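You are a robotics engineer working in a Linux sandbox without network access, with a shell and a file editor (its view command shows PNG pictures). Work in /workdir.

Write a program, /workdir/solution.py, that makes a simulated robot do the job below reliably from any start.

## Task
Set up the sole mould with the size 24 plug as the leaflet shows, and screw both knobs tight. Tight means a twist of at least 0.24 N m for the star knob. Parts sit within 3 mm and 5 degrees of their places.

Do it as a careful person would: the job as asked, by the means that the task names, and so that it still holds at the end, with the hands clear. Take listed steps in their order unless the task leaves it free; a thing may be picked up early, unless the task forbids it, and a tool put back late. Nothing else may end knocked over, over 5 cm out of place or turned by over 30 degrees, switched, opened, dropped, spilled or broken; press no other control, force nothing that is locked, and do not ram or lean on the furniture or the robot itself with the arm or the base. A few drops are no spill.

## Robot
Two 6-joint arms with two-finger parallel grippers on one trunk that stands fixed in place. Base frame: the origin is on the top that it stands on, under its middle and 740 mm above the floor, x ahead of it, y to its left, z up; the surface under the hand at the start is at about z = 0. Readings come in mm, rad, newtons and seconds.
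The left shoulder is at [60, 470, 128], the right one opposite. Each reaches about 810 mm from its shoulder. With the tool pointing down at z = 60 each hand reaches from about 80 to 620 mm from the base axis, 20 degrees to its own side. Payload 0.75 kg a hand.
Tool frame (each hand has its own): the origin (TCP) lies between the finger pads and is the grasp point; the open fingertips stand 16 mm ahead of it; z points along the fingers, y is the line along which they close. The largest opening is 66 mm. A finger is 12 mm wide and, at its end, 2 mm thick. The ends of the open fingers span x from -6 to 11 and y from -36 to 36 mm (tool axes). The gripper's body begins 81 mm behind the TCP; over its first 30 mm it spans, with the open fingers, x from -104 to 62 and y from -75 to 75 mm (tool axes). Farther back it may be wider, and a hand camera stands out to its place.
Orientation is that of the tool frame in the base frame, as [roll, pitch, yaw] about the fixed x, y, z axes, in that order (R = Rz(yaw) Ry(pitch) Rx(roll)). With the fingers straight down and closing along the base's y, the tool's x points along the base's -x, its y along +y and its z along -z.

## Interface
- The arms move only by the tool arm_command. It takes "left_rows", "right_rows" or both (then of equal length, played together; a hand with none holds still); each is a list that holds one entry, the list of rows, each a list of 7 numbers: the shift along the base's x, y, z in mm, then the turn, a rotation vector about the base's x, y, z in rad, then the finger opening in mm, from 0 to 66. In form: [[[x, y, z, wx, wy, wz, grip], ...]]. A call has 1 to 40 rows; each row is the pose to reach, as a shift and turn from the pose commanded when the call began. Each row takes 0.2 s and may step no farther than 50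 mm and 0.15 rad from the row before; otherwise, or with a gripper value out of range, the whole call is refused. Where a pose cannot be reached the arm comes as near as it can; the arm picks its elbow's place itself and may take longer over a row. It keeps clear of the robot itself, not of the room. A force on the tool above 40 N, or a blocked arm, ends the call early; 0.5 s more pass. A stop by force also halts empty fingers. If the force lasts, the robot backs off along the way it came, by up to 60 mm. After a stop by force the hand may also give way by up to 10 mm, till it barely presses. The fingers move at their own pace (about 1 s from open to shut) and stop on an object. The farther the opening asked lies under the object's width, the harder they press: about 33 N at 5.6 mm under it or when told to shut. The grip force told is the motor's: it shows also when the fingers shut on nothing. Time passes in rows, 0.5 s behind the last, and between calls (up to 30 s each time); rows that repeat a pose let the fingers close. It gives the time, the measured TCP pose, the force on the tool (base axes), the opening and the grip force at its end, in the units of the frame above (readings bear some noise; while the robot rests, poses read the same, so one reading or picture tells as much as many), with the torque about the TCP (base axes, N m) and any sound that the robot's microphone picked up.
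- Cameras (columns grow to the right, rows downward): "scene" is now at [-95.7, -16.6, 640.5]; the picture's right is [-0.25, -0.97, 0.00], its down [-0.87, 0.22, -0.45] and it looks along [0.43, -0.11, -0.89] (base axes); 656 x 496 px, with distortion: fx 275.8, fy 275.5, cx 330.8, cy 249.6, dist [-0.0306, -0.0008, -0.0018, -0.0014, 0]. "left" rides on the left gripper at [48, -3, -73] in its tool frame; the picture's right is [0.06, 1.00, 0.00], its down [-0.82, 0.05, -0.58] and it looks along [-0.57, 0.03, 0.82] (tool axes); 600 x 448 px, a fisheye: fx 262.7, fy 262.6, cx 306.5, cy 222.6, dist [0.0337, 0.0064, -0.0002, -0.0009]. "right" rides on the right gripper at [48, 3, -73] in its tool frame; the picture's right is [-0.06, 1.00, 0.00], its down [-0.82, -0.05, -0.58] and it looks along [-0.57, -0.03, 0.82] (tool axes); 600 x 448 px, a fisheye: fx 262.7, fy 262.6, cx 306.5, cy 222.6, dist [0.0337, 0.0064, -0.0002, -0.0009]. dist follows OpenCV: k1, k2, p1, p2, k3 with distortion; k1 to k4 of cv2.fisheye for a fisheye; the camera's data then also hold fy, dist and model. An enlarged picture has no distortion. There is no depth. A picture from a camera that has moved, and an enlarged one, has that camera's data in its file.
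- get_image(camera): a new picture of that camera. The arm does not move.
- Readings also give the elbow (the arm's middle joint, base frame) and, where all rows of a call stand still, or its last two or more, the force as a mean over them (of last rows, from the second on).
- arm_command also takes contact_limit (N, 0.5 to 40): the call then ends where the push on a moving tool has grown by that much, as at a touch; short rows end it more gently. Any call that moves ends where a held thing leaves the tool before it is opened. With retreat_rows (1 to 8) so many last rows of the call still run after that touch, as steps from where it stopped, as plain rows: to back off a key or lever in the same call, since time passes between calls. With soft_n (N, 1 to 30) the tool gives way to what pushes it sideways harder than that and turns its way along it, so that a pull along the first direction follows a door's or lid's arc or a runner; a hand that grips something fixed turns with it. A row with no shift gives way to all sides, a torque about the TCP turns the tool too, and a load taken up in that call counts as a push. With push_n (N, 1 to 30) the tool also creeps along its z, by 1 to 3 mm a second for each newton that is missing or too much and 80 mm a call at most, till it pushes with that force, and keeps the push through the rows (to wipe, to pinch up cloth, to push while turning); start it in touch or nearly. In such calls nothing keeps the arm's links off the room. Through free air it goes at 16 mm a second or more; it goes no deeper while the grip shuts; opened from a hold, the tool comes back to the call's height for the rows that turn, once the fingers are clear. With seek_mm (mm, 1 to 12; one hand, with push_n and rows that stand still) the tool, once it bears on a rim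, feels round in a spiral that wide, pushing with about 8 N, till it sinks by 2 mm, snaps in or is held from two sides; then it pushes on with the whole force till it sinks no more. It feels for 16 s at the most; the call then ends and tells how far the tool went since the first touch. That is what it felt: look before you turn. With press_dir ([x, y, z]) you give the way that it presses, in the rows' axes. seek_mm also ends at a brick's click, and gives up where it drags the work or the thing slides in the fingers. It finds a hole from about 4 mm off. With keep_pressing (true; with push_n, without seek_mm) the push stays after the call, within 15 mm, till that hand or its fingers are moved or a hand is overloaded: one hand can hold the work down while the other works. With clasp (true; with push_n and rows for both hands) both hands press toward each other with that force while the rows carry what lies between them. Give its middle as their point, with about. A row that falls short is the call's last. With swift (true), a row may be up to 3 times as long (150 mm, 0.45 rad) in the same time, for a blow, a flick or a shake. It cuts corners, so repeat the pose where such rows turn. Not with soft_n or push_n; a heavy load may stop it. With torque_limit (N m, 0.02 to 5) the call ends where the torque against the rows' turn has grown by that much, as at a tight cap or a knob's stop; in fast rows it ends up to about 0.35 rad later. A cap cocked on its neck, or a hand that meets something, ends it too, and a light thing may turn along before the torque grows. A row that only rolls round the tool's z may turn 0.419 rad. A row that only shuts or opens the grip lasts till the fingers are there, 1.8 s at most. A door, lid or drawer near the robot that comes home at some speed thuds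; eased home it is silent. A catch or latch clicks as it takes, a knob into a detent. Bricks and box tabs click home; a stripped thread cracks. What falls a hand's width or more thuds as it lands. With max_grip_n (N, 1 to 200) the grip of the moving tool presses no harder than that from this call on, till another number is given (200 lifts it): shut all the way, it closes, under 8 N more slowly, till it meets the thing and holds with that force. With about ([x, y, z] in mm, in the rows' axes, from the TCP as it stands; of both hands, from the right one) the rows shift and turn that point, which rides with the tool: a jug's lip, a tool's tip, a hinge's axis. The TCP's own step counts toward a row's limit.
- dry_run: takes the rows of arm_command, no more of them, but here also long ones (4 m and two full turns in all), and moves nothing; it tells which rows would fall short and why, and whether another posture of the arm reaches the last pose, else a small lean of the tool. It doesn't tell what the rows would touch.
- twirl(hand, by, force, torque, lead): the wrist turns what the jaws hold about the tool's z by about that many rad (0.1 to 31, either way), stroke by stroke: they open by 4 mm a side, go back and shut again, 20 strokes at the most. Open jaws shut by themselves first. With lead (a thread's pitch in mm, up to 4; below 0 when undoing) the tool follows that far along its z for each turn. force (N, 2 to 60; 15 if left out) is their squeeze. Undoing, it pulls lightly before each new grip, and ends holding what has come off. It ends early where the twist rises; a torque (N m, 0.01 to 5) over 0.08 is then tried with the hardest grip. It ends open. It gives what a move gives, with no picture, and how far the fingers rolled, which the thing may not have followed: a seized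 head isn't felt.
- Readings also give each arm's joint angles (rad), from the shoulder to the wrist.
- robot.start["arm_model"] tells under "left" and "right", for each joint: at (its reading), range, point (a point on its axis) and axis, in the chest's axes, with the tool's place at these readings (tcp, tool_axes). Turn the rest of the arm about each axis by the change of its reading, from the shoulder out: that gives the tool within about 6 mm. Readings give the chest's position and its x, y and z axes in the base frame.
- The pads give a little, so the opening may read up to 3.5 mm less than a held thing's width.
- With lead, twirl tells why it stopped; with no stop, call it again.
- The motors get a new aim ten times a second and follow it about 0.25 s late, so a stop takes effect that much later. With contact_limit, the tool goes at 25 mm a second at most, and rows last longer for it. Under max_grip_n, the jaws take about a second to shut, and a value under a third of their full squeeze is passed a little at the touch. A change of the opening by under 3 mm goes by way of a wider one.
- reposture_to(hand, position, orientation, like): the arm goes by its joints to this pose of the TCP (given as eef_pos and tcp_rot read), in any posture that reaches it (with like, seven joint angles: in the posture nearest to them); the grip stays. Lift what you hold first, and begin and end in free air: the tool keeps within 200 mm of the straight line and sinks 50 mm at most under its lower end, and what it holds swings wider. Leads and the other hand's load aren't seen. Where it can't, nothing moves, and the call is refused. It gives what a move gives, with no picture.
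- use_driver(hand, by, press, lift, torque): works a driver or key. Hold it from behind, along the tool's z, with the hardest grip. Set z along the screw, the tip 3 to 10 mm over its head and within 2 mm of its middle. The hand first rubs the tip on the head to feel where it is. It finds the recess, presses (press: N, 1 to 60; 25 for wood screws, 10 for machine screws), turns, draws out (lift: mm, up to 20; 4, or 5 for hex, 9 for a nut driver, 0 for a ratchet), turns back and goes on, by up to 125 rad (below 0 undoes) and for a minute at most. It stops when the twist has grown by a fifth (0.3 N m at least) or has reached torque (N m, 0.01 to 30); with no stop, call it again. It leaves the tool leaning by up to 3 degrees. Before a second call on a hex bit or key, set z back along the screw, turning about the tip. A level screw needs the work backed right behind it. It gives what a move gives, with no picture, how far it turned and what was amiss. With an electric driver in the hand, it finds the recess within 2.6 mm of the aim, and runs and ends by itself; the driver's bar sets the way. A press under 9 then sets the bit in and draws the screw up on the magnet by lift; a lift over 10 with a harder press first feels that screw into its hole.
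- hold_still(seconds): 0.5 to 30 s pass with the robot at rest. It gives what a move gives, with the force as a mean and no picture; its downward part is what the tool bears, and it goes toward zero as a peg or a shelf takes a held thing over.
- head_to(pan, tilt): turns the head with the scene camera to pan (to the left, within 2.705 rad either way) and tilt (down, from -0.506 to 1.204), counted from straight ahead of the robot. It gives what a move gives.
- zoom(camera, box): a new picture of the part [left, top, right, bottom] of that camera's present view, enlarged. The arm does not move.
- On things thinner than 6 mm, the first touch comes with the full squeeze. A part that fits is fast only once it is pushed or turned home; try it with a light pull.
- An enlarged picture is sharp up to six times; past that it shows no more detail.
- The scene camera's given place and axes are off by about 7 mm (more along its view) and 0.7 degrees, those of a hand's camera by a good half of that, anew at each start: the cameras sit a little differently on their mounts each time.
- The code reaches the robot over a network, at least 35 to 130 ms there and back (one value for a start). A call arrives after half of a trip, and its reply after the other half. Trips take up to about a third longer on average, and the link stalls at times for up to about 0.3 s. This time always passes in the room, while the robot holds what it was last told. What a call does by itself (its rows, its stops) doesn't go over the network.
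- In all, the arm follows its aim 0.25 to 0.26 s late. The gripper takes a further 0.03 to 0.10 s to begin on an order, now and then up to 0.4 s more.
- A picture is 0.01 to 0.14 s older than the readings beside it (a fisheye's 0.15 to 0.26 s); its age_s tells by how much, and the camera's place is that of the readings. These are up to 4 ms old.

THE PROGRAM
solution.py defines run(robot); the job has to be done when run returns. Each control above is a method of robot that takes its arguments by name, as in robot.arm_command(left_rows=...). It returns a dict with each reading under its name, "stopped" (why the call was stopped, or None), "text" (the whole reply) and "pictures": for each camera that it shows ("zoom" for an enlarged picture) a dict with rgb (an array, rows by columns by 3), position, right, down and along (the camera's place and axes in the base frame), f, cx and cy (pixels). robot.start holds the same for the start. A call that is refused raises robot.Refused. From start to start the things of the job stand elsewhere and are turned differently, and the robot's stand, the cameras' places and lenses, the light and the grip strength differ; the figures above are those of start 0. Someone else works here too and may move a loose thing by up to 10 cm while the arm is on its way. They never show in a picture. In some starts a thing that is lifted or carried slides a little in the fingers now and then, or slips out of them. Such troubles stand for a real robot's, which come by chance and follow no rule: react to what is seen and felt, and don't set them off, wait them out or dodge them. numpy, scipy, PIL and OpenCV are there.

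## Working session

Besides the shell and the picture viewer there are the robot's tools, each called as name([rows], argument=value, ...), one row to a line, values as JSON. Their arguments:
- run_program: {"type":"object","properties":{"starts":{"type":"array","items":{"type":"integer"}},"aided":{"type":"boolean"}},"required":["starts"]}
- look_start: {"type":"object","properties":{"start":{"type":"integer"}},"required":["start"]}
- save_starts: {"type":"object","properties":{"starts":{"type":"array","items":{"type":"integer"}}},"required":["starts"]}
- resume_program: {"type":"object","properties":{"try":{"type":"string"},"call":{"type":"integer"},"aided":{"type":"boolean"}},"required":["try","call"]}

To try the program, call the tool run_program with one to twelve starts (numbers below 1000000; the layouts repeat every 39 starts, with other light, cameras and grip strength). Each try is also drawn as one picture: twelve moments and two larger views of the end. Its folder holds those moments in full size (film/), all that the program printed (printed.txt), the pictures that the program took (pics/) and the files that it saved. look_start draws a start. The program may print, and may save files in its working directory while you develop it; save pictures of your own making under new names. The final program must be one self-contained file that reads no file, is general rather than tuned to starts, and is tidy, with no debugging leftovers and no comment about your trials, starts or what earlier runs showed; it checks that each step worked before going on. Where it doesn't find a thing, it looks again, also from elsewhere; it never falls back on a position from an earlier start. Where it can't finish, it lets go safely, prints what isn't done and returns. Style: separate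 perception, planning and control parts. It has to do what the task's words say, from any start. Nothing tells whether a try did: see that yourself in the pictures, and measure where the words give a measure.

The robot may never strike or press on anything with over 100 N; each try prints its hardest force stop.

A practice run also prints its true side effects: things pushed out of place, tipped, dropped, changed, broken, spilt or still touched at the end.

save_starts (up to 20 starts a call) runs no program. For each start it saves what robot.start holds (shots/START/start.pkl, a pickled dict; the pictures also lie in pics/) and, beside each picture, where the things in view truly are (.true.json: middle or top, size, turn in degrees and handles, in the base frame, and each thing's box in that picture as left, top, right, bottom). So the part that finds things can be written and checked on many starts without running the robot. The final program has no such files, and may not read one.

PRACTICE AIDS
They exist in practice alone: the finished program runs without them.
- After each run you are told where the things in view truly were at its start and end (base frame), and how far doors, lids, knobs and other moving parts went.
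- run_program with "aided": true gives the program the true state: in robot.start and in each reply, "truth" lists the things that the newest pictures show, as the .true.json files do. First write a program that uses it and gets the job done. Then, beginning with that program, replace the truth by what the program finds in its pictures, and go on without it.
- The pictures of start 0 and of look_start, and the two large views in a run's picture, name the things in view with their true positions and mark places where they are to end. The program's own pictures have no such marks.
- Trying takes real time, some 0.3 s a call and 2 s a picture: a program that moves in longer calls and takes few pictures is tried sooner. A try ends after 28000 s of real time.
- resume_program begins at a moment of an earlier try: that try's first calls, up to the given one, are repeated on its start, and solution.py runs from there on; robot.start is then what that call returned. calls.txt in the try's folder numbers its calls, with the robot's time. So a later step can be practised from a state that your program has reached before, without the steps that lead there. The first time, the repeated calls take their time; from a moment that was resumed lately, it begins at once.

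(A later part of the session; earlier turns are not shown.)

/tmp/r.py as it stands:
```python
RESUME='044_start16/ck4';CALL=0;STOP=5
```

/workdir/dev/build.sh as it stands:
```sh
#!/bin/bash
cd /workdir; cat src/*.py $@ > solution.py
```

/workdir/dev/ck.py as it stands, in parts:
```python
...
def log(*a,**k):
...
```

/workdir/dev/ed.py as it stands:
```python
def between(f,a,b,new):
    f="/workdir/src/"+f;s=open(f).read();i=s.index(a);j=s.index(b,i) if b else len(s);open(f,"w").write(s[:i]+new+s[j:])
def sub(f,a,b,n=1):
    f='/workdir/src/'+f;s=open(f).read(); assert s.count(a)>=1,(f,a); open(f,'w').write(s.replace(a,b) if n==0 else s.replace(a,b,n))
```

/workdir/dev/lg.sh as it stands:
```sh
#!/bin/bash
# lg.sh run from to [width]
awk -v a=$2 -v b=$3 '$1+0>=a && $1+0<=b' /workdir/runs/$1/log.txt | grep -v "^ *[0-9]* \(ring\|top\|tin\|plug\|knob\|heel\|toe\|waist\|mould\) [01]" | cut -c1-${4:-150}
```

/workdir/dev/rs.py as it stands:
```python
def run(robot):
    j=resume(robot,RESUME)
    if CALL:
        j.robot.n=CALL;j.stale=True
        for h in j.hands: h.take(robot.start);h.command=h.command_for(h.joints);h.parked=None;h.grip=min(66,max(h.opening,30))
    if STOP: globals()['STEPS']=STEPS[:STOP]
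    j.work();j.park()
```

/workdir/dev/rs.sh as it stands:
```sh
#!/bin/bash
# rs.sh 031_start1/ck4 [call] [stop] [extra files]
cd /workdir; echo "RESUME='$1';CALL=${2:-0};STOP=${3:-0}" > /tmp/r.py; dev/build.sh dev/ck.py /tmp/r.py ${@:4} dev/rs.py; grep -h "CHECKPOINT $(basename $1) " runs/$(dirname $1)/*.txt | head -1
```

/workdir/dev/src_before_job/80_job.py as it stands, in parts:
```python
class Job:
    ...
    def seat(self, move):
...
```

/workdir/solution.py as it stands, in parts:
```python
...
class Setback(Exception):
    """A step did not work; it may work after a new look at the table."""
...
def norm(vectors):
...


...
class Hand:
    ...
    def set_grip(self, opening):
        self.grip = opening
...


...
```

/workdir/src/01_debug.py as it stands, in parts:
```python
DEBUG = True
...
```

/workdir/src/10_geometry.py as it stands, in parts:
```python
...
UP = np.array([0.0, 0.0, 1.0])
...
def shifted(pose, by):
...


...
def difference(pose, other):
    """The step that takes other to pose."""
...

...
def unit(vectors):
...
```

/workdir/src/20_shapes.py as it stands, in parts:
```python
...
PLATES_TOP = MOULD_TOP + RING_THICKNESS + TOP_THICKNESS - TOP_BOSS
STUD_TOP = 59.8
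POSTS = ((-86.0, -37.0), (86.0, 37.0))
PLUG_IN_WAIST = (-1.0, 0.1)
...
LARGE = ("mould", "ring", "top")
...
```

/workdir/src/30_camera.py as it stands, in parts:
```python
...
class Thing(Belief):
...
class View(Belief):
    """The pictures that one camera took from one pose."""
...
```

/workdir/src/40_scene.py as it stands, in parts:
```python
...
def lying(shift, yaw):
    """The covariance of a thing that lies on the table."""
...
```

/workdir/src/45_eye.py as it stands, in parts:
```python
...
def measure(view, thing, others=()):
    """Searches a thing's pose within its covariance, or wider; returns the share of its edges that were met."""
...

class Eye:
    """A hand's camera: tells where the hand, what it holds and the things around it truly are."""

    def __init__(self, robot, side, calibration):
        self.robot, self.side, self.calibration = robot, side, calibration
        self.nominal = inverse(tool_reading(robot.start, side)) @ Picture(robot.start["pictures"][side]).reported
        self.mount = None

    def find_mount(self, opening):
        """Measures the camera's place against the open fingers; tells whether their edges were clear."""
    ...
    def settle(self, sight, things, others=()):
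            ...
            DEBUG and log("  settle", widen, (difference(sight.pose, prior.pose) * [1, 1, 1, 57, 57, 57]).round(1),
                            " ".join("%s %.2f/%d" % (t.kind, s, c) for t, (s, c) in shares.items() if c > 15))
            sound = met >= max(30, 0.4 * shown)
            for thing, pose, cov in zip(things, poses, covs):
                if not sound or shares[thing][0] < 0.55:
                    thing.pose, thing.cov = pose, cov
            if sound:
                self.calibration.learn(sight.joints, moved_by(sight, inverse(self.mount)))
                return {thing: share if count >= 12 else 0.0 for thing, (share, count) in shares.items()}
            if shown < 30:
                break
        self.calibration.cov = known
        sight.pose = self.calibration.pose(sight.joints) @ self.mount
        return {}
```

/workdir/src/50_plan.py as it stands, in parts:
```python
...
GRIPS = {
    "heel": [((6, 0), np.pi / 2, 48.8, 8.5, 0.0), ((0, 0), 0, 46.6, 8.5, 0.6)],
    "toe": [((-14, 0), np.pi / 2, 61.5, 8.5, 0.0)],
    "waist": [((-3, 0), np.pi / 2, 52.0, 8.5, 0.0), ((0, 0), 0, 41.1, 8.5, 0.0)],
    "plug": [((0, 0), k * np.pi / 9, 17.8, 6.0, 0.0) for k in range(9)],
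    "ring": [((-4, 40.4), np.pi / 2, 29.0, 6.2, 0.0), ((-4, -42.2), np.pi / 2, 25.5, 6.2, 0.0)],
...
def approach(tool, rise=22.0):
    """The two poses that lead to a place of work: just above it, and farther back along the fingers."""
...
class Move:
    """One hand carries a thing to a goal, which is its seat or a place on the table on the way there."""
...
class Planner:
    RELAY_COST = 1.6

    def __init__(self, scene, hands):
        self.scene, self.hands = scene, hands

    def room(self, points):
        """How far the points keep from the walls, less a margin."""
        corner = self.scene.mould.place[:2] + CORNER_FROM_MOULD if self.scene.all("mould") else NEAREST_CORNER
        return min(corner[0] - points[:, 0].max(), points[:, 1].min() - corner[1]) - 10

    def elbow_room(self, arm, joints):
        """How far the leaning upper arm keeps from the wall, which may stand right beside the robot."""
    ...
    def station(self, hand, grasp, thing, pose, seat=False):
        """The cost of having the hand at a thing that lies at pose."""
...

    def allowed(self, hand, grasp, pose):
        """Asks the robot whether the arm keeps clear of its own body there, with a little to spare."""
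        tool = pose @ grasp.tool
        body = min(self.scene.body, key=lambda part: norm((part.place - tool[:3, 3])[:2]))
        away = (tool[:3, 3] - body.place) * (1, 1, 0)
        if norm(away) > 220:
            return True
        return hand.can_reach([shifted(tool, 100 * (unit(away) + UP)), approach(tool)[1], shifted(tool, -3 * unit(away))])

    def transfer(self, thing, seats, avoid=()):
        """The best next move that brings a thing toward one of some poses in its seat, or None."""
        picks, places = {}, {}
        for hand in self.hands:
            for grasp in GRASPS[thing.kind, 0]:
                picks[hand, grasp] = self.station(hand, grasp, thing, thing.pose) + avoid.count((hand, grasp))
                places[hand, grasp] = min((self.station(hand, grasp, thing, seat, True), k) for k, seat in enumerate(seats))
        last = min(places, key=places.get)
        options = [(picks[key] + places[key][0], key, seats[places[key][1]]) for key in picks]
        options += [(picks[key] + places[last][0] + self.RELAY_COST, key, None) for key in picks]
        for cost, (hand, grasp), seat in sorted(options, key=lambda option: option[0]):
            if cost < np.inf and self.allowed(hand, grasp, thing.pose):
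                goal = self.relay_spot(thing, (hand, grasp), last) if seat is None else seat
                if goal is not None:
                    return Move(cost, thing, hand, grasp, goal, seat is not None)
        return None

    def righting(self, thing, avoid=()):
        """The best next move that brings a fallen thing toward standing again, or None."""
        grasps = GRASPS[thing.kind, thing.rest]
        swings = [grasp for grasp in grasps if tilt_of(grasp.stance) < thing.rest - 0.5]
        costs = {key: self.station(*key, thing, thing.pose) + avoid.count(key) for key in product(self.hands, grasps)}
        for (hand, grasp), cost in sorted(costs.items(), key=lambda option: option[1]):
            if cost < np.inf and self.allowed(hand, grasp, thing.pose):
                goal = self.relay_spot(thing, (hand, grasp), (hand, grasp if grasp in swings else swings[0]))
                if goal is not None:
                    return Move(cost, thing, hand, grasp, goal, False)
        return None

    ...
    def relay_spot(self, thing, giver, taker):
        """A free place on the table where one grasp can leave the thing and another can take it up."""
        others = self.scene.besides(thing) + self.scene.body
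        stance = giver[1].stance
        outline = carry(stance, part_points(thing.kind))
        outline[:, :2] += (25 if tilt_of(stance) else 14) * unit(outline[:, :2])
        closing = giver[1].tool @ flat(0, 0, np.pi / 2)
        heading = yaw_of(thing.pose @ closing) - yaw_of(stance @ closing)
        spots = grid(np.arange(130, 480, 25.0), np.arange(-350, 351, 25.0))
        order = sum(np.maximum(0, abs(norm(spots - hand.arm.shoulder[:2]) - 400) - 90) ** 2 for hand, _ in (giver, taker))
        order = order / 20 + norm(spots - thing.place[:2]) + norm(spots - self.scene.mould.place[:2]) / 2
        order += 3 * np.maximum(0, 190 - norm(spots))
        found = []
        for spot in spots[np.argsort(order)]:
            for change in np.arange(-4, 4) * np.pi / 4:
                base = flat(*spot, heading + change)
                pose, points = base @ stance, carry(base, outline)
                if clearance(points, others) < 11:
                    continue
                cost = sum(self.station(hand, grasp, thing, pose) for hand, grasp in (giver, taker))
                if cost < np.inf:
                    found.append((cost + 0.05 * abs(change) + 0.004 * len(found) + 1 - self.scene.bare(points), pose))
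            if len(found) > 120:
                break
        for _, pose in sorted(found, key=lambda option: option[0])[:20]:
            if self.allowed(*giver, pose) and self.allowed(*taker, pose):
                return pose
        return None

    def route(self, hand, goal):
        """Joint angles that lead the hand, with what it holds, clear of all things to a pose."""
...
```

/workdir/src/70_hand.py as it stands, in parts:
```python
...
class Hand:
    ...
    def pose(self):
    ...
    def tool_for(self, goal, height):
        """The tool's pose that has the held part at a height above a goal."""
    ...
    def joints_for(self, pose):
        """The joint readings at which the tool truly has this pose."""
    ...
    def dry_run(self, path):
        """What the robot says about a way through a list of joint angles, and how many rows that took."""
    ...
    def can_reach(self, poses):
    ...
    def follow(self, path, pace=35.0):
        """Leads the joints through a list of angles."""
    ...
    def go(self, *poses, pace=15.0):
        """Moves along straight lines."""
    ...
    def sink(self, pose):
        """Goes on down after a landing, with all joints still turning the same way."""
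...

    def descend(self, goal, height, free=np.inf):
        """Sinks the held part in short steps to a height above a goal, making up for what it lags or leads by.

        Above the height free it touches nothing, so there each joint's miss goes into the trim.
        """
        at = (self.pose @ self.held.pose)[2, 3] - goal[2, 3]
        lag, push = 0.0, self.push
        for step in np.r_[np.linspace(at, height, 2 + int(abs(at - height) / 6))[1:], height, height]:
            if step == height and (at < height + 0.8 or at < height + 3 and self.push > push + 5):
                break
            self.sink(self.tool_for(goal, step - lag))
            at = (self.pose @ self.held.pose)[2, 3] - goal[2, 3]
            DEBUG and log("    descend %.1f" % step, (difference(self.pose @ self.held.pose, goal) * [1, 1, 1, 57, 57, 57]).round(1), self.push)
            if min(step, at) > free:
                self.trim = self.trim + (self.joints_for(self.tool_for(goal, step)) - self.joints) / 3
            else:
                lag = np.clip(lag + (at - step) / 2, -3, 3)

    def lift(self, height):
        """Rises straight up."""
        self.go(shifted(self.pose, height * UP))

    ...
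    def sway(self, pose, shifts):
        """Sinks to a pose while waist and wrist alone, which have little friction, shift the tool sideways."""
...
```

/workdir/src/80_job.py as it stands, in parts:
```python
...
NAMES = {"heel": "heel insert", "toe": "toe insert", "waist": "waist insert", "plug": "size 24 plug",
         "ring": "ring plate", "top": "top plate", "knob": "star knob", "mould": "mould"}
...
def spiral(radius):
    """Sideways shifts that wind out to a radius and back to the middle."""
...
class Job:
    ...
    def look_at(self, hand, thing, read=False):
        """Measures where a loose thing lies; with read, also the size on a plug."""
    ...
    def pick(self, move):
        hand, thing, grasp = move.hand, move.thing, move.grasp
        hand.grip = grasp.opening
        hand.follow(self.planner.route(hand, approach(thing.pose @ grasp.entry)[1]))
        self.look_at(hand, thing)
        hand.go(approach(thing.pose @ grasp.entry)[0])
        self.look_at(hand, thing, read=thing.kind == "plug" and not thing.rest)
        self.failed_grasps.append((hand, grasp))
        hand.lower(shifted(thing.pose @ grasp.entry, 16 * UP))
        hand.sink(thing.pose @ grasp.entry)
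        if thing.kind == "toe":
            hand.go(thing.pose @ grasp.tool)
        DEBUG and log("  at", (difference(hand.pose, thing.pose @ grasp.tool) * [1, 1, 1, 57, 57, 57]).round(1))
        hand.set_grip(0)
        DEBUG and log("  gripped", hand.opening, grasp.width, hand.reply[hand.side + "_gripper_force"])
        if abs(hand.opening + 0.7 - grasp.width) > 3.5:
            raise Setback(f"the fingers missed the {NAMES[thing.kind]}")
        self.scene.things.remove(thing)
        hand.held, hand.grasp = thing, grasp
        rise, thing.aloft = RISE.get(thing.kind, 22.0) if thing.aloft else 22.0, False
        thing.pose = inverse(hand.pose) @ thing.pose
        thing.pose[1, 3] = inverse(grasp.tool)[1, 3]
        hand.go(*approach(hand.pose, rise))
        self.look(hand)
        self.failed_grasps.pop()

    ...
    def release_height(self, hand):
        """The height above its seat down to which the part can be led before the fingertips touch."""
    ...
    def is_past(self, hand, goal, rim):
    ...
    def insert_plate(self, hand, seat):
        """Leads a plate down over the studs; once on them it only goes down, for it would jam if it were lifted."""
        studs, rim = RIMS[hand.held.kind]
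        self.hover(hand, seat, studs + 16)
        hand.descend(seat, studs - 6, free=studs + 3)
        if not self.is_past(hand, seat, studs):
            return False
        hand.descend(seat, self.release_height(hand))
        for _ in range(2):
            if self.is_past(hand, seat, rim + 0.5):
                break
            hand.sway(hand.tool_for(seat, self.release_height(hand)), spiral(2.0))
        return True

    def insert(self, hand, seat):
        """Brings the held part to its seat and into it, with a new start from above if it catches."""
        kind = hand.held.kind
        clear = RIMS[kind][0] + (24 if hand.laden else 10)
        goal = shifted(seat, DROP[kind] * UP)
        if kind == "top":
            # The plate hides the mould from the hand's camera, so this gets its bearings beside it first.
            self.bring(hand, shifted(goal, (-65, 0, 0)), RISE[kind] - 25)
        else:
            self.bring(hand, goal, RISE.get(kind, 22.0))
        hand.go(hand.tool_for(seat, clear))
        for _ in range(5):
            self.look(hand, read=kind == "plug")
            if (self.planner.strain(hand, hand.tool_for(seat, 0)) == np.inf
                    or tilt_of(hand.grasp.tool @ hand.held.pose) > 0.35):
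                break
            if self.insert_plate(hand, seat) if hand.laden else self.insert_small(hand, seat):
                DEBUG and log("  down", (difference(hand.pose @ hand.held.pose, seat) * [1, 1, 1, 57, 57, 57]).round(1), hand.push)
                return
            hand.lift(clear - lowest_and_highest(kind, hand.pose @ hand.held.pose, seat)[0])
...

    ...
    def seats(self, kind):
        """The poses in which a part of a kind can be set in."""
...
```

```bash
cd /workdir && python3 - <<'E'
import sys;sys.path.insert(0,'dev')
from ed import *
H='70_hand.py';J='80_job.py'
between(H,'    def descend(','    def lift(','''    def height_above(self, goal):
        return (self.pose @ self.held.pose)[2, 3] - goal[2, 3]

    def descend(self, goal, height, free=np.inf, reach=3.0):
        """Sinks the held part in short steps to a height above a goal, making up for what it lags or leads by.

        Above the height free it touches nothing, so there each joint's miss goes into the trim.
        A touch ends the descent if it comes within reach of the height.
        """
        at, lag, push = self.height_above(goal), 0.0, self.push
        for step in np.r_[np.linspace(at, height, 2 + int(abs(at - height) / 6))[1:], height, height]:
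            if at < height + 0.8 or at < height + reach and self.push > push + 4.5:
                break
            self.sink(self.tool_for(goal, step - lag))
            at = self.height_above(goal)
            DEBUG and log("    descend %.1f" % step, (difference(self.pose @ self.held.pose, goal) * [1, 1, 1, 57, 57, 57]).round(1), self.push)
            if min(step, at) > free:
                self.trim = self.trim + (self.joints_for(self.tool_for(goal, step)) - self.joints) / 3
            else:
                lag = np.clip(lag + (at - step) / 2, -3, 3)

''')
between(J,'        hand.descend(seat, self.release_height(hand))\n','    def insert(self','''        posts, lowest = POST_TOP - seat[2, 3], self.release_height(hand)
        for _ in range(4):
            hand.descend(seat, lowest, free=posts + 2, reach=np.inf)
            if self.is_past(hand, seat, rim + 0.5):
                break
            hand.sway(hand.tool_for(seat, max(lowest, hand.height_above(seat) - 6)), spiral(2.0))
        return True

''')
sub('20_shapes.py','STUD_TOP = 59.8\n','POST_TOP = 43.0\nSTUD_TOP = 59.8\n')
# nudged things
between('45_eye.py','class Eye:','    """A hand','''def refind(view, thing, others):
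    """Searches more widely for a part that may have been nudged; returns the share of its edges, if it is clear."""
    trial = Thing(thing.kind, thing.pose, lying(1.5, 0.03))
    trial.shape = thing.shape
    share = measure(view, trial, [other for other in others if other is not thing])
    DEBUG and log("  refind", thing.kind, round(share, 2), (difference(trial.pose, thing.pose) * [1, 1, 1, 57, 57, 57]).round(1))
    if share < 0.8:
        return 0.0
    thing.pose = trial.pose
    return share


class Eye:
''')
sub('45_eye.py','''                return {thing: share if count >= 12 else 0.0 for thing, (share, count) in shares.items()}
''','''                for thing, (share, count) in shares.items():
                    if share < 0.7 and count > 40 and thing.kind in GRIPS and thing.kind not in LARGE:
                        shares[thing] = max(share, refind(View(sight.pictures, sight.pose), thing, [*things, *others])), count
                return {thing: share if count >= 12 else 0.0 for thing, (share, count) in shares.items()}
''')
E
grep -n "def support" -A22 src/30_camera.py; grep -n "def fit" -A50 src/30_camera.py
```

```text
223:def support(views, things, others=()):
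224-    """The share of the things' visible edge points that lie on an edge, and how many are visible."""
225-    hits = total = count = 0
226-    for trace in traces_of(views, things, list(things) + list(others)):
227-        offset, weight = trace.match(2.0)
228-        hits += np.sum(trace.weights * weight * np.exp(-(offset / 1.5) ** 2))
229-        total += trace.weights.sum()
230-        count += len(offset)
231-    return hits / max(total, 1), count
232-
233-
234-def sweep(traces, slopes, steps, reach=60):
235-    """Scores each row of steps by how well the traces meet edges when moved along their slopes."""
236-    offsets = np.arange(-reach, reach + 1.0)
237-    score = np.zeros(len(steps))
238-    total = 0
239-    for trace, slope in zip(traces, slopes):
240-        stride = max(1, len(trace.points) // 150)
241-        pixels, normals, weights = trace.pixels[::stride], trace.normals[::stride], trace.weights[::stride]
242-        strength = np.clip((trace.picture.contrast(pixels, normals, offsets)[1] - 0.03) / 0.15, 0, 1)
243-        strength = cv2.GaussianBlur(strength, (5, 1), 1.0)
244-        across = np.einsum("ni,nij->nj", normals, slope[::stride]) @ steps.T
245-        cell = np.clip(np.rint(across).astype(int) + reach, 0, 2 * reach)
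190:def fit(views, things, others=(), reaches=(6, 4, 3, 2, 1.5, 1.5)):
191-    """Moves the views and things, as far as their covariances allow, till the edges meet the pictures."""
192-    free = [item for item in list(views) + list(things) if item.cov.any()]
193-    slot = {id(item): slice(6 * k, 6 * k + 6) for k, item in enumerate(free)}
194-    priors = [(item.pose if item.expected is None else item.expected,
195-               np.linalg.inv(item.cov + np.diag([1e-6] * 3 + [1e-10] * 3))) for item in free]
196-    for round_, reach in enumerate(reaches):
197-        if round_ % 3 == 0:
198-            traces = traces_of(views, things, list(things) + list(others))
199-        matrix, vector = np.zeros((6 * len(free),) * 2), np.zeros(6 * len(free))
200-        for item, (pose, information) in zip(free, priors):
201-            at = slot[id(item)]
202-            matrix[at, at] = information
203-            vector[at] = information @ difference(pose, item.pose)
204-        for trace in traces:
205-            trace.project()
206-            offset, weight = trace.match(reach)
207-            # Neighbouring points share their errors, so a long trace counts for less per point.
208-            weight = weight * trace.weights / (1 + (offset / (0.4 * reach)) ** 2) / (0.3 + len(offset) / 200)
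209-            parts = [(slot[id(item)], np.einsum("ni,nij->nj", trace.normals, slope))
210-                     for item, slope in ((trace.view, trace.by_view), (trace.thing, trace.by_thing))
211-                     if id(item) in slot]
212-            for at, rows in parts:
213-                vector[at] += rows.T @ (weight * offset)
214-                for other, columns in parts:
215-                    matrix[at, other] += rows.T @ (weight[:, None] * columns)
216-        cov = np.linalg.inv(matrix)
217-        for item in free:
218-            item.pose = nudged(item.pose, (cov @ vector)[slot[id(item)]])
219-    for item in free:
220-        item.cov, item.expected = cov[slot[id(item)], slot[id(item)]], None
221-
222-
223-def support(views, things, others=()):
224-    """The share of the things' visible edge points that lie on an edge, and how many are visible."""
225-    hits = total = count = 0
226-    for trace in traces_of(views, things, list(things) + list(others)):
227-        offset, weight = trace.match(2.0)
228-        hits += np.sum(trace.weights * weight * np.exp(-(offset / 1.5) ** 2))
229-        total += trace.weights.sum()
230-        count += len(offset)
231-    return hits / max(total, 1), count
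232-
233-
234-def sweep(traces, slopes, steps, reach=60):
235-    """Scores each row of steps by how well the traces meet edges when moved along their slopes."""
236-    offsets = np.arange(-reach, reach + 1.0)
237-    score = np.zeros(len(steps))
238-    total = 0
239-    for trace, slope in zip(traces, slopes):
240-        stride = max(1, len(trace.points) // 150)
```

```bash
cd /workdir && dev/lg.sh 039_start14 370 450 170 | grep -v "^ *[0-9]* {\|settle" | head -70; echo; dev/lg.sh 039_start15 160 180 170 | grep -v "^ *[0-9]* {" | head -30
```

```text
 371   inspect knob 0.84 [-0.   0.  -0.   0.  -0.   0.1]
 375   stroke from 1.0 turned 5.22 True [0.06] 34.2 4.3
 378   inspect knob 0.84 [ 0.  -0.1  0.   0.  -0.   0.3]
 382   roll stopped: stopped in row 10 (right hand): the torque grew by the amount asked; the commanded pose is now the measured one
 388   stroke from 0.0 turned 1.27 False [-0.16  0.23  0.22  0.33  0.4   0.48  0.51] 34.2 2.5
 390   inspect knob 0.94 [-0.1  0.8 -0.2 -0.  -0.  -0.2]
 390   tight at -0.15198216023042477
 391 Done: star knob
 391 CHECKPOINT ck7 391 485.9 real 707
 397 MOVE knob right 0.95 0 0.0 0.0 True [ 128. -315.    0.] [332.  27.]
 406   reposture refused it found no way there; nothing moved
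 407   at [ 0.1  0.6 16.4 -0.2 -0.   0.1]
 408   gripped 0.0 34.5 25.7
 408 Setback: the fingers missed the star knob
 421 MOVE knob right 1.0 0 0.0 0.0 True [ 128. -315.    0.] [332.  27.]
 428   reposture refused it found no way there; nothing moved
 430   reposture refused it found no way there; nothing moved
 431   at [ 0.3 -0.4 17.2 -0.1  0.1  0.1]
 432   gripped 0.0 34.5 25.9
 432 Setback: the fingers missed the star knob
 444 MOVE knob right 1.01 0 0.0 0.0 True [ 128. -315.    0.] [332.  27.]

 160   settle 1 [ 0.   0.5 -0.4  0.1 -0.1  0.1] top 0.89/46 mould 0.88/328 knob 0.95/22 plug 0.93/27 heel 0.94/50 toe 0.87/50 waist 0.95/74
 163   settle 1 [-0.1 -0.3  0.2 -0.4  0.   0. ] ring 0.97/87 mould 0.83/293 knob 0.94/29 heel 0.96/30 toe 0.94/55 waist 0.95/38
 166   settle 1 [-0.4  0.3 -0.3 -0.   0.1 -0. ] mould 0.72/75 knob 0.94/86 knob 0.95/58 plug 0.95/42 plug 0.95/37 toe 0.63/20
 169   settle 1 [-0.  -0.2 -0.3  0.1 -0.1 -0. ] mould 0.44/28 knob 0.95/106 knob 0.96/58 plug 0.84/140 plug 0.97/42
 172   reposture refused it found no way there; nothing moved
 173   at [ 1.2  1.1 13.4  0.  -0.3 -0.2]
 174   gripped 0.0 17.8 26.0
 174 Setback: the fingers missed the size 24 plug
```

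```bash
cd /workdir && cat > /tmp/x1.py <<'E'
def pk(j,move):
    hand,thing,grasp=move.hand,move.thing,move.grasp
    hand.grip=grasp.opening
    tool=thing.pose@grasp.tool
    log('EXP joints',hand.joints_for(tool).round(2),'trim',hand.trim*1000,'open',grasp.opening, 'grip',hand.grip)
    away=unit((tool[:3,3]-hand.arm.shoulder)*(1,1,0))
    hand.follow(j.planner.route(hand, approach(tool)[1]))
    for stage in range(2):
      tool=thing.pose@grasp.tool
      for dz in (16,0,-10):
        log('EXP dz',dz,[int(hand.can_reach([approach(tool)[1],shifted(tool,dz*UP-d*away)])) for d in (-12,-8,-4,0,4,8,12)])
      log('EXP',hand.dry_run([hand.joints_for(shifted(tool,-12*away))])[0][:400])
      j.look_at(hand,thing);hand.go(approach(thing.pose @ grasp.entry)[0]);j.look_at(hand,thing)
    raise SystemExit
Job.pick=pk
E
dev/rs.sh 039_start14/ck7 0 0 /tmp/x1.py
```

```text
 391 CHECKPOINT ck7 391 485.9 real 707
```

resume_program(try="039_start14", call=391, aided=true)

```text
start 14: the program ran to its end; ended at 512 s after 62 calls; force stops 0; side effects: none; picture: runs/047_start14/film.png
truly, at the start (base frame, mm): heel insert middle [60.0, 103.0, 8.0], turned -180.0 degrees; waist insert middle [247.0, 56.0, 8.0], turned 121.0 degrees; toe insert middle [338.0, 341.0, 8.0], turned -118.0 degrees; size plug middle [242.0, -197.0, 8.0], turned 32.0 degrees; ring plate middle [406.0, 186.0, 7.0], turned 175.0 degrees; top plate middle [437.0, -363.0, 22.0], turned 82.0 degrees; star knob middle [222.0, -76.0, 14.0], turned -34.0 degrees; star knob middle [120.0, -323.0, 14.0], turned -61.0 degrees; mould leaflet middle [634.0, -70.0, 133.0], turned -90.0 degrees; size plug middle [255.0, -380.0, 8.0], turned -90.0 degrees
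truly, at the end (base frame, mm): waist insert middle [364.0, -60.0, 26.0], turned -90.0 degrees; toe insert middle [365.0, -114.0, 26.0], turned -90.0 degrees; size plug middle [364.0, -59.0, 26.0], turned -90.0 degrees; ring plate middle [365.0, -70.0, 33.0], turned -90.0 degrees; top plate middle [364.0, -70.0, 59.0], turned -90.0 degrees; star knob middle [402.0, -156.0, 62.0], turned -108.0 degrees; star knob middle [120.0, -323.0, 14.0], turned -61.0 degrees; size plug middle [255.0, -380.0, 8.0], turned -90.0 degrees; size plug middle [310.0, -410.0, 8.0], turned -90.0 degrees
```

```bash
cd /workdir && grep -E "EXP|MOVE|Setb" runs/047_start14/log.txt | cut -c1-525 | head -120; cat src/15_arms.py src/38_calibration.py
```

```text
 397 MOVE knob right 0.95 0 0.0 0.0 True [ 128. -315.    0.] [332.  27.]
 397 EXP joints [ 1.19 -0.41  2.7  -0.05  0.86 -1.9 ] trim [ 2.7   2.8   0.81 -0.25  2.42  1.41] open 50.5 grip 50.5
 407 EXP dz 16 [1, 1, 1, 1, 1, 0, 0]
 414 EXP dz 0 [1, 1, 1, 1, 0, 0, 0]
 421 EXP dz -10 [1, 1, 1, 0, 0, 0, 0]
 422 EXP right hand would fall short: row 1 (row 1: the arm would meet the robot's body; short by 22.0 mm and 0.0 rad; no clear posture reaches the last pose from here; it does with the tool turned by [-0.262, 0.0, -0.017] rad about the base axes)
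 434 EXP dz 16 [1, 1, 1, 1, 1, 0, 0]
 441 EXP dz 0 [1, 1, 1, 1, 0, 0, 0]
 448 EXP dz -10 [1, 1, 1, 0, 0, 0, 0]
 449 EXP right hand would fall short: row 1 (row 1: the arm would meet the robot's body; short by 17.0 mm and 0.0 rad; no clear posture reaches the last pose from here; it does with the tool turned by [-0.262, 0.0, -0.017] rad about the base axes)
# ---- The arms. Joints: waist, shoulder, elbow, forearm roll, wrist pitch, wrist roll. ----

SIDES = {"left": -1, "right": 1}
UPPER_ARM = np.array([59.55, 0.0, 300.0])
FOREARM = 300.0
WRIST_TO_TCP = 199.7


class Kinematics:
    def __init__(self, start, side):
        model = start["arm_model"][side]
        self.sense = SIDES[side]
        self.shoulder = np.add(model["point"][1], start["chest position"])
        self.limits = np.delete(np.array(model["range"]), 2, 0)

    def chain(self, joints):
        """The tool's pose, and a point on each joint's axis with that axis."""
        rotation, point, points, axes = np.eye(3), self.shoulder, [], []
        links = (0 * UP, UPPER_ARM, FOREARM * UP, 0 * UP, 0 * UP, WRIST_TO_TCP * UP)
        for angle, rolls, link in zip(joints, (1, 0, 0, 1, 0, 1), links):
            points.append(point)
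            axes.append(self.sense * rotation[:, 2] if rolls else rotation[:, 1])
            rotation = rotation @ (about_z(self.sense * angle) if rolls else about_y(angle))
            point = point + rotation @ link
        return frame(rotation, point), np.array(points), np.array(axes)

    def pose(self, joints):
        return self.chain(joints)[0]

    def joints(self, pose):
        """The joint angles with the elbow up; a pose out of reach gives the stretched arm."""
        wrist = pose[:3, 3] - WRIST_TO_TCP * pose[:3, 2] - self.shoulder
        heading, out = np.arctan2(wrist[1], wrist[0]), np.hypot(wrist[0], wrist[1])
        upper, kink = norm(UPPER_ARM), np.arctan2(UPPER_ARM[0], UPPER_ARM[2])
        bend = np.arccos(np.clip((wrist @ wrist - upper ** 2 - FOREARM ** 2) / (2 * upper * FOREARM), -1, 1))
        lift = np.arctan2(out, wrist[2]) - np.arctan2(FOREARM * np.sin(bend), upper + FOREARM * np.cos(bend)) - kink
        hand = (about_z(heading) @ about_y(lift + bend + kink)).T @ pose[:3, :3]
        return np.array([self.sense * heading, lift, bend + kink, self.sense * np.arctan2(hand[1, 2], hand[0, 2]),
                         np.arccos(np.clip(hand[2, 2], -1, 1)), self.sense * np.arctan2(hand[2, 1], -hand[2, 0])])


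# ---- Where the hands truly are ----

class Calibration:
    """Learns from the hand camera's sightings how the true tool pose differs from the one that is read.

    The unknowns: an offset for each joint, the sag of shoulder, elbow and wrist, the place and turn of
    the arm's foot, the lengths of the links, and a small shift and turn of the tool.
    """

    SPREAD = np.array([0.02, 0.015, 0.02, 0.06, 0.06, 0.05] + [0.015, 0.015, 0.01] + [10, 10, 1.5, 0.003, 0.003, 0.015]
                      + [1.5, 1.5, 1.5, 1.5] + [0.7, 0.3, 0.7, 0.005, 0.005, 0.005])
    PLAY = np.array([0.0015, 0.001, 0.0015, 0.003, 0.003, 0.004])

    def __init__(self, arm):
        self.arm = arm
        self.values = np.zeros(len(self.SPREAD))
        self.cov = np.diag(self.SPREAD ** 2)
        self.seen_at, self.remainder = np.zeros(6), np.zeros(6)

    def model(self, joints):
        """The true tool pose, its derivative by the unknowns and that by the joints."""
        pose, points, axes = self.arm.chain(joints)
        masses = ((points[1] + points[2]) / 2, (points[2] + points[3]) / 2, points[3] + 100 * pose[:3, 2])
        loads = [sum(axes[k] @ np.cross(mass - points[k], -UP) for mass in masses[first:]) / scale
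                 for k, first, scale in ((1, 0, 1000), (2, 1, 450), (4, 2, 100))]
        sag = np.eye(6)[:, [1, 2, 4]] * loads
        pose, points, axes = self.arm.chain(joints + self.values[:6] + sag @ self.values[6:9])
        by_joints = np.r_[np.cross(axes, pose[:3, 3] - points).T, axes.T]
        foot = np.eye(6)
        foot[:3, 3:] = np.cross(np.eye(3), pose[:3, 3] - self.arm.shoulder).T
        links = np.zeros((6, 4))
        links[:3] = np.array([unit(points[2] - points[1]), axes[3], axes[1], pose[:3, 2]]).T
        rigid = np.c_[foot, links, np.kron(np.eye(2), pose[:3, :3])]
        return nudged(pose, rigid @ self.values[9:]), np.c_[by_joints, by_joints @ sag, rigid], by_joints

    def pose(self, joints):
        """The true tool pose; near the last sighting it holds what the model could not explain there."""
        return nudged(self.model(joints)[0], np.exp(-np.sum((joints - self.seen_at) ** 2) / 0.2) * self.remainder)

    def rough_joints(self, pose):
        return self.arm.joints(shifted(pose, -self.values[9:12])) - self.values[:6]

    def believe(self, joints):
        pose, slope, by_joints = self.model(joints)
        return Belief(pose, slope @ self.cov @ slope.T + (by_joints * self.PLAY ** 2) @ by_joints.T)

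    def learn(self, joints, seen):
        """Takes in what a picture made of believe(joints)."""
        before = self.believe(joints)
        gain = self.cov @ self.model(joints)[1].T @ np.linalg.inv(before.cov)
        self.values = self.values + gain @ difference(seen.pose, before.pose)
        self.cov = self.cov - gain @ (before.cov - seen.cov) @ gain.T + np.diag((0.015 * self.SPREAD) ** 2)
        self.seen_at, self.remainder = joints, difference(seen.pose, self.model(joints)[0])


def moved_by(belief, offset):
    """The belief about a frame that rides on the given one."""
    pose = belief.pose @ offset
    lever = np.eye(6)
    lever[:3, 3:] = np.cross(np.eye(3), pose[:3, 3] - belief.place).T
    return Belief(pose, lever @ belief.cov @ lever.T)
```

```bash
cd /workdir && dev/lg.sh 039_start16 500 545 170 | grep -v "^ *[0-9]* {" | head -40; echo; dev/lg.sh 039_start13 150 182 170 | head -30; grep -h "Setback\|While" runs/039_*/printed.txt | cut -c1-130
```

```text
 500     descend -0.5 [-0.  -2.4  2.9 -0.4 -0.5 -0.4] 7.8
 507 MOVE knob left 0.01 0 0.0 0.0 True [405.  98.   0.] [327.  11.]
 510   settle 1 [-0.2 -0.1 -0.9  0.3  0.   0. ] mould 0.70/92 ring 0.91/16 top 0.84/99 knob 0.94/59 knob 0.97/83
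 512   settle 1 [ 0.   0.4 -0.7  0.2  0.1  0. ] mould 0.78/103 ring 0.95/17 top 0.80/102 knob 0.95/60 knob 0.98/86
 515   at [ 0.2 -0.2  0.6  0.  -0.   0.1]
 516   gripped 34.3 34.5 30.7
 518   held 0.7 [-1.3 -1.1 41.8  1.4 -9.1  0.9]
 518 Setback: the star knob has slipped
 531   rests knob [(1.77, 1.6, -1), (1.76, 1.6, -2), (1.55, 1.2, -2), (1.15, 1.2, -8), (1.1, 1.6, 24)]
 536   settle 1 [-0.3  0.4 -0.4  0.2  0.1 -0. ] mould 0.82/57 ring 0.68/27 top 0.83/95
 536   rests knob [(1.74, 1.6, -1), (1.15, 1.2, -4), (1.12, 1.2, -4), (1.1, 1.6, -13), (0.8, 0.0, 48)]
 538 MOVE knob left 3.5 0 1.6 1.6 False [412.  99.  17.] [395. 116.]
 541   settle 1 [-0.   0.1 -0.3 -0.   0.1 -0. ] mould 0.85/86 top 0.89/134 knob 0.90/64 knob 0.82/103
 543   settle 1 [ 0.1 -0.1 -0.6  0.1 -0.  -0. ] mould 0.67/97 top 0.83/127 knob 0.87/65 knob 0.80/144

 151   settle 1 [-0.   0.  -0.4 -0.   0.1  0. ] ring 0.51/73 mould 0.94/169 heel 0.92/66 toe 0.98/72
 151   inspect waist 0.96 [ 0.2 -0.2 -0.4  0.3  0.8 -0.1]
 151   sits waist -0.9 0.0 [-0.6 -0.7 -0.4  0.3  0.8 -0.2]
 151 Done: waist insert
 151 CHECKPOINT ck3 151 186.0 real 299
 156 MOVE plug right 0.0 0 0.0 0.0 True [ 225. -313.   -0.] [365. -55.]
 159   settle 1 [-0.4  0.1  0.3 -0.1  0.2 -0. ] top 0.96/106 mould 0.97/30 plug 0.93/49 plug 0.98/33
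 162   settle 1 [-0.4  0.2 -0.1 -0.   0.2  0. ] top 0.94/67 plug 0.01/159 plug 0.87/36
 162 Setback: the size 24 plug is not where it was
 174 {23: (0.76, -153.0), 24: (0.96, -159.3), 25: (0.72, -164.0)}
 175 {23: (0.88, -90.2), 24: (0.74, -84.8), 25: (0.97, -91.5)}
 176 {23: (0.97, -90.0), 24: (0.76, -95.6), 25: (0.89, -91.6)}
 177 MOVE plug right 0.0 0 0.0 0.0 True [ 310. -323.    0.] [365. -55.]
 180   settle 1 [ 0.1  0.1 -0.6  0.   0.1  0. ] top 0.88/177 plug 0.94/49 plug 0.95/24 plug 0.94/27
  33 Setback: the heel insert is not where it was
 100 Setback: the left arm was stopped: stopped in row 6 (left hand): the held thing left the tool; the commanded p
 162 Setback: the size 24 plug is not where it was
 270 Setback: the left arm was stopped: stopped in row 6 (left hand): the force on the tool passed its limit at 40 
 408 Setback: the fingers missed the star knob
 432 Setback: the fingers missed the star knob
 174 Setback: the fingers missed the size 24 plug
 248 Setback: the left arm was stopped: stopped (left hand): the arm was blocked; the commanded pose is now the mea
 254 While letting go: the left arm was stopped: stopped in row 6 (left hand): the force on the tool passed its lim
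 518 Setback: the star knob has slipped
  43 Setback: the left arm was stopped: stopped in row 7 (left hand): the held thing left the tool; the commanded p
 230 Setback: the size 24 plug does not sit in its place
 258 Setback: the size 24 plug is out of reach
 282 Setback: the size 24 plug is out of reach
 306 Setback: the size 24 plug is out of reach
 330 Setback: the size 24 plug is out of reach
 354 Setback: the size 24 plug is out of reach
  86 Setback: the left arm was stopped: stopped in row 13 (left hand): the held thing left the tool; the commanded 
  33 Setback: the heel insert is not where it was
 241 Setback: the left arm was stopped: stopped in row 13 (left hand): the held thing left the tool; the commanded 
```

```bash
cd /workdir && python3 - <<'E'
import sys;sys.path.insert(0,'dev')
from ed import *
P='50_plan.py';J='80_job.py'
sub(P,'''    def allowed(self, hand, grasp, pose):
        """Asks the robot whether the arm keeps clear of its own body there, with a little to spare."""''','''    def allowed(self, hand, grasp, pose, spare):
        """Asks the robot whether the arm keeps clear of its own body there, with some room to spare."""''')
sub(P,'''        away = (tool[:3, 3] - body.place) * (1, 1, 0)
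        if norm(away) > 220:
            return True
        return hand.can_reach([shifted(tool, 100 * (unit(away) + UP)), approach(tool)[1], shifted(tool, -3 * unit(away))])
''','''        away = (tool[:3, 3] - body.place) * (1, 1, 0)
        way = [shifted(tool, 100 * (unit(away) + UP)), approach(tool)[1], shifted(tool, -spare * unit(away))]
        return norm(away) > 220 or hand.can_reach(way)

    def feasible(self, thing, options):
        """Yields those options (cost, hand, grasp, ...) in which the hand gets at a thing, the best first."""
        ranked = [(option[0] + extra, spare, option) for option in options for spare, extra in self.SPARES]
        for cost, spare, option in sorted(ranked, key=lambda entry: entry[0]):
            if cost < np.inf and self.allowed(*option[1:3], thing.pose, spare):
                yield option
''')
sub(P,'''    RELAY_COST = 1.6
''','''    RELAY_COST = 1.6
    # Room to spare from the robot's own body, and what it costs to make do with it.
    SPARES = ((9, 0.0), (3, 2.5))
''')
between(P,'        options = [(picks[key] + places[key][0]','        return None\n\n    def righting','''        options = [(picks[key] + places[key][0], *key, seats[places[key][1]]) for key in picks]
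        options += [(picks[key] + places[last][0] + self.RELAY_COST, *key, None) for key in picks]
        for cost, hand, grasp, seat in self.feasible(thing, options):
            goal = self.relay_spot(thing, (hand, grasp), last) if seat is None else seat
            if goal is not None:
                return Move(cost, thing, hand, grasp, goal, seat is not None)
''')
between(P,'        costs = {key: self.station(*key, thing, thing.pose)','        return None\n\n    def viewpoint','''        options = [(self.station(*key, thing, thing.pose) + avoid.count(key), *key) for key in product(self.hands, grasps)]
        for cost, hand, grasp in self.feasible(thing, options):
            goal = self.relay_spot(thing, (hand, grasp), (hand, grasp if grasp in swings else swings[0]))
            if goal is not None:
                return Move(cost, thing, hand, grasp, goal, False)
''')
sub(P,'if self.allowed(*giver, pose) and self.allowed(*taker, pose):','if self.allowed(*giver, pose, 15) and self.allowed(*taker, pose, 15):')
sub(J,'''        hand.set_grip(0)
        DEBUG and log("  gripped"''','''        if norm(difference(hand.pose, thing.pose @ grasp.tool)[:3]) > 6:
            raise Setback(f"the fingers do not get down to the {NAMES[thing.kind]}")
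        hand.set_grip(0)
        DEBUG and log("  gripped"''')
E
dev/build.sh dev/ck.py; python3 -c "import ast;ast.parse(open('/workdir/solution.py').read())"
```

```text
(no output)
```

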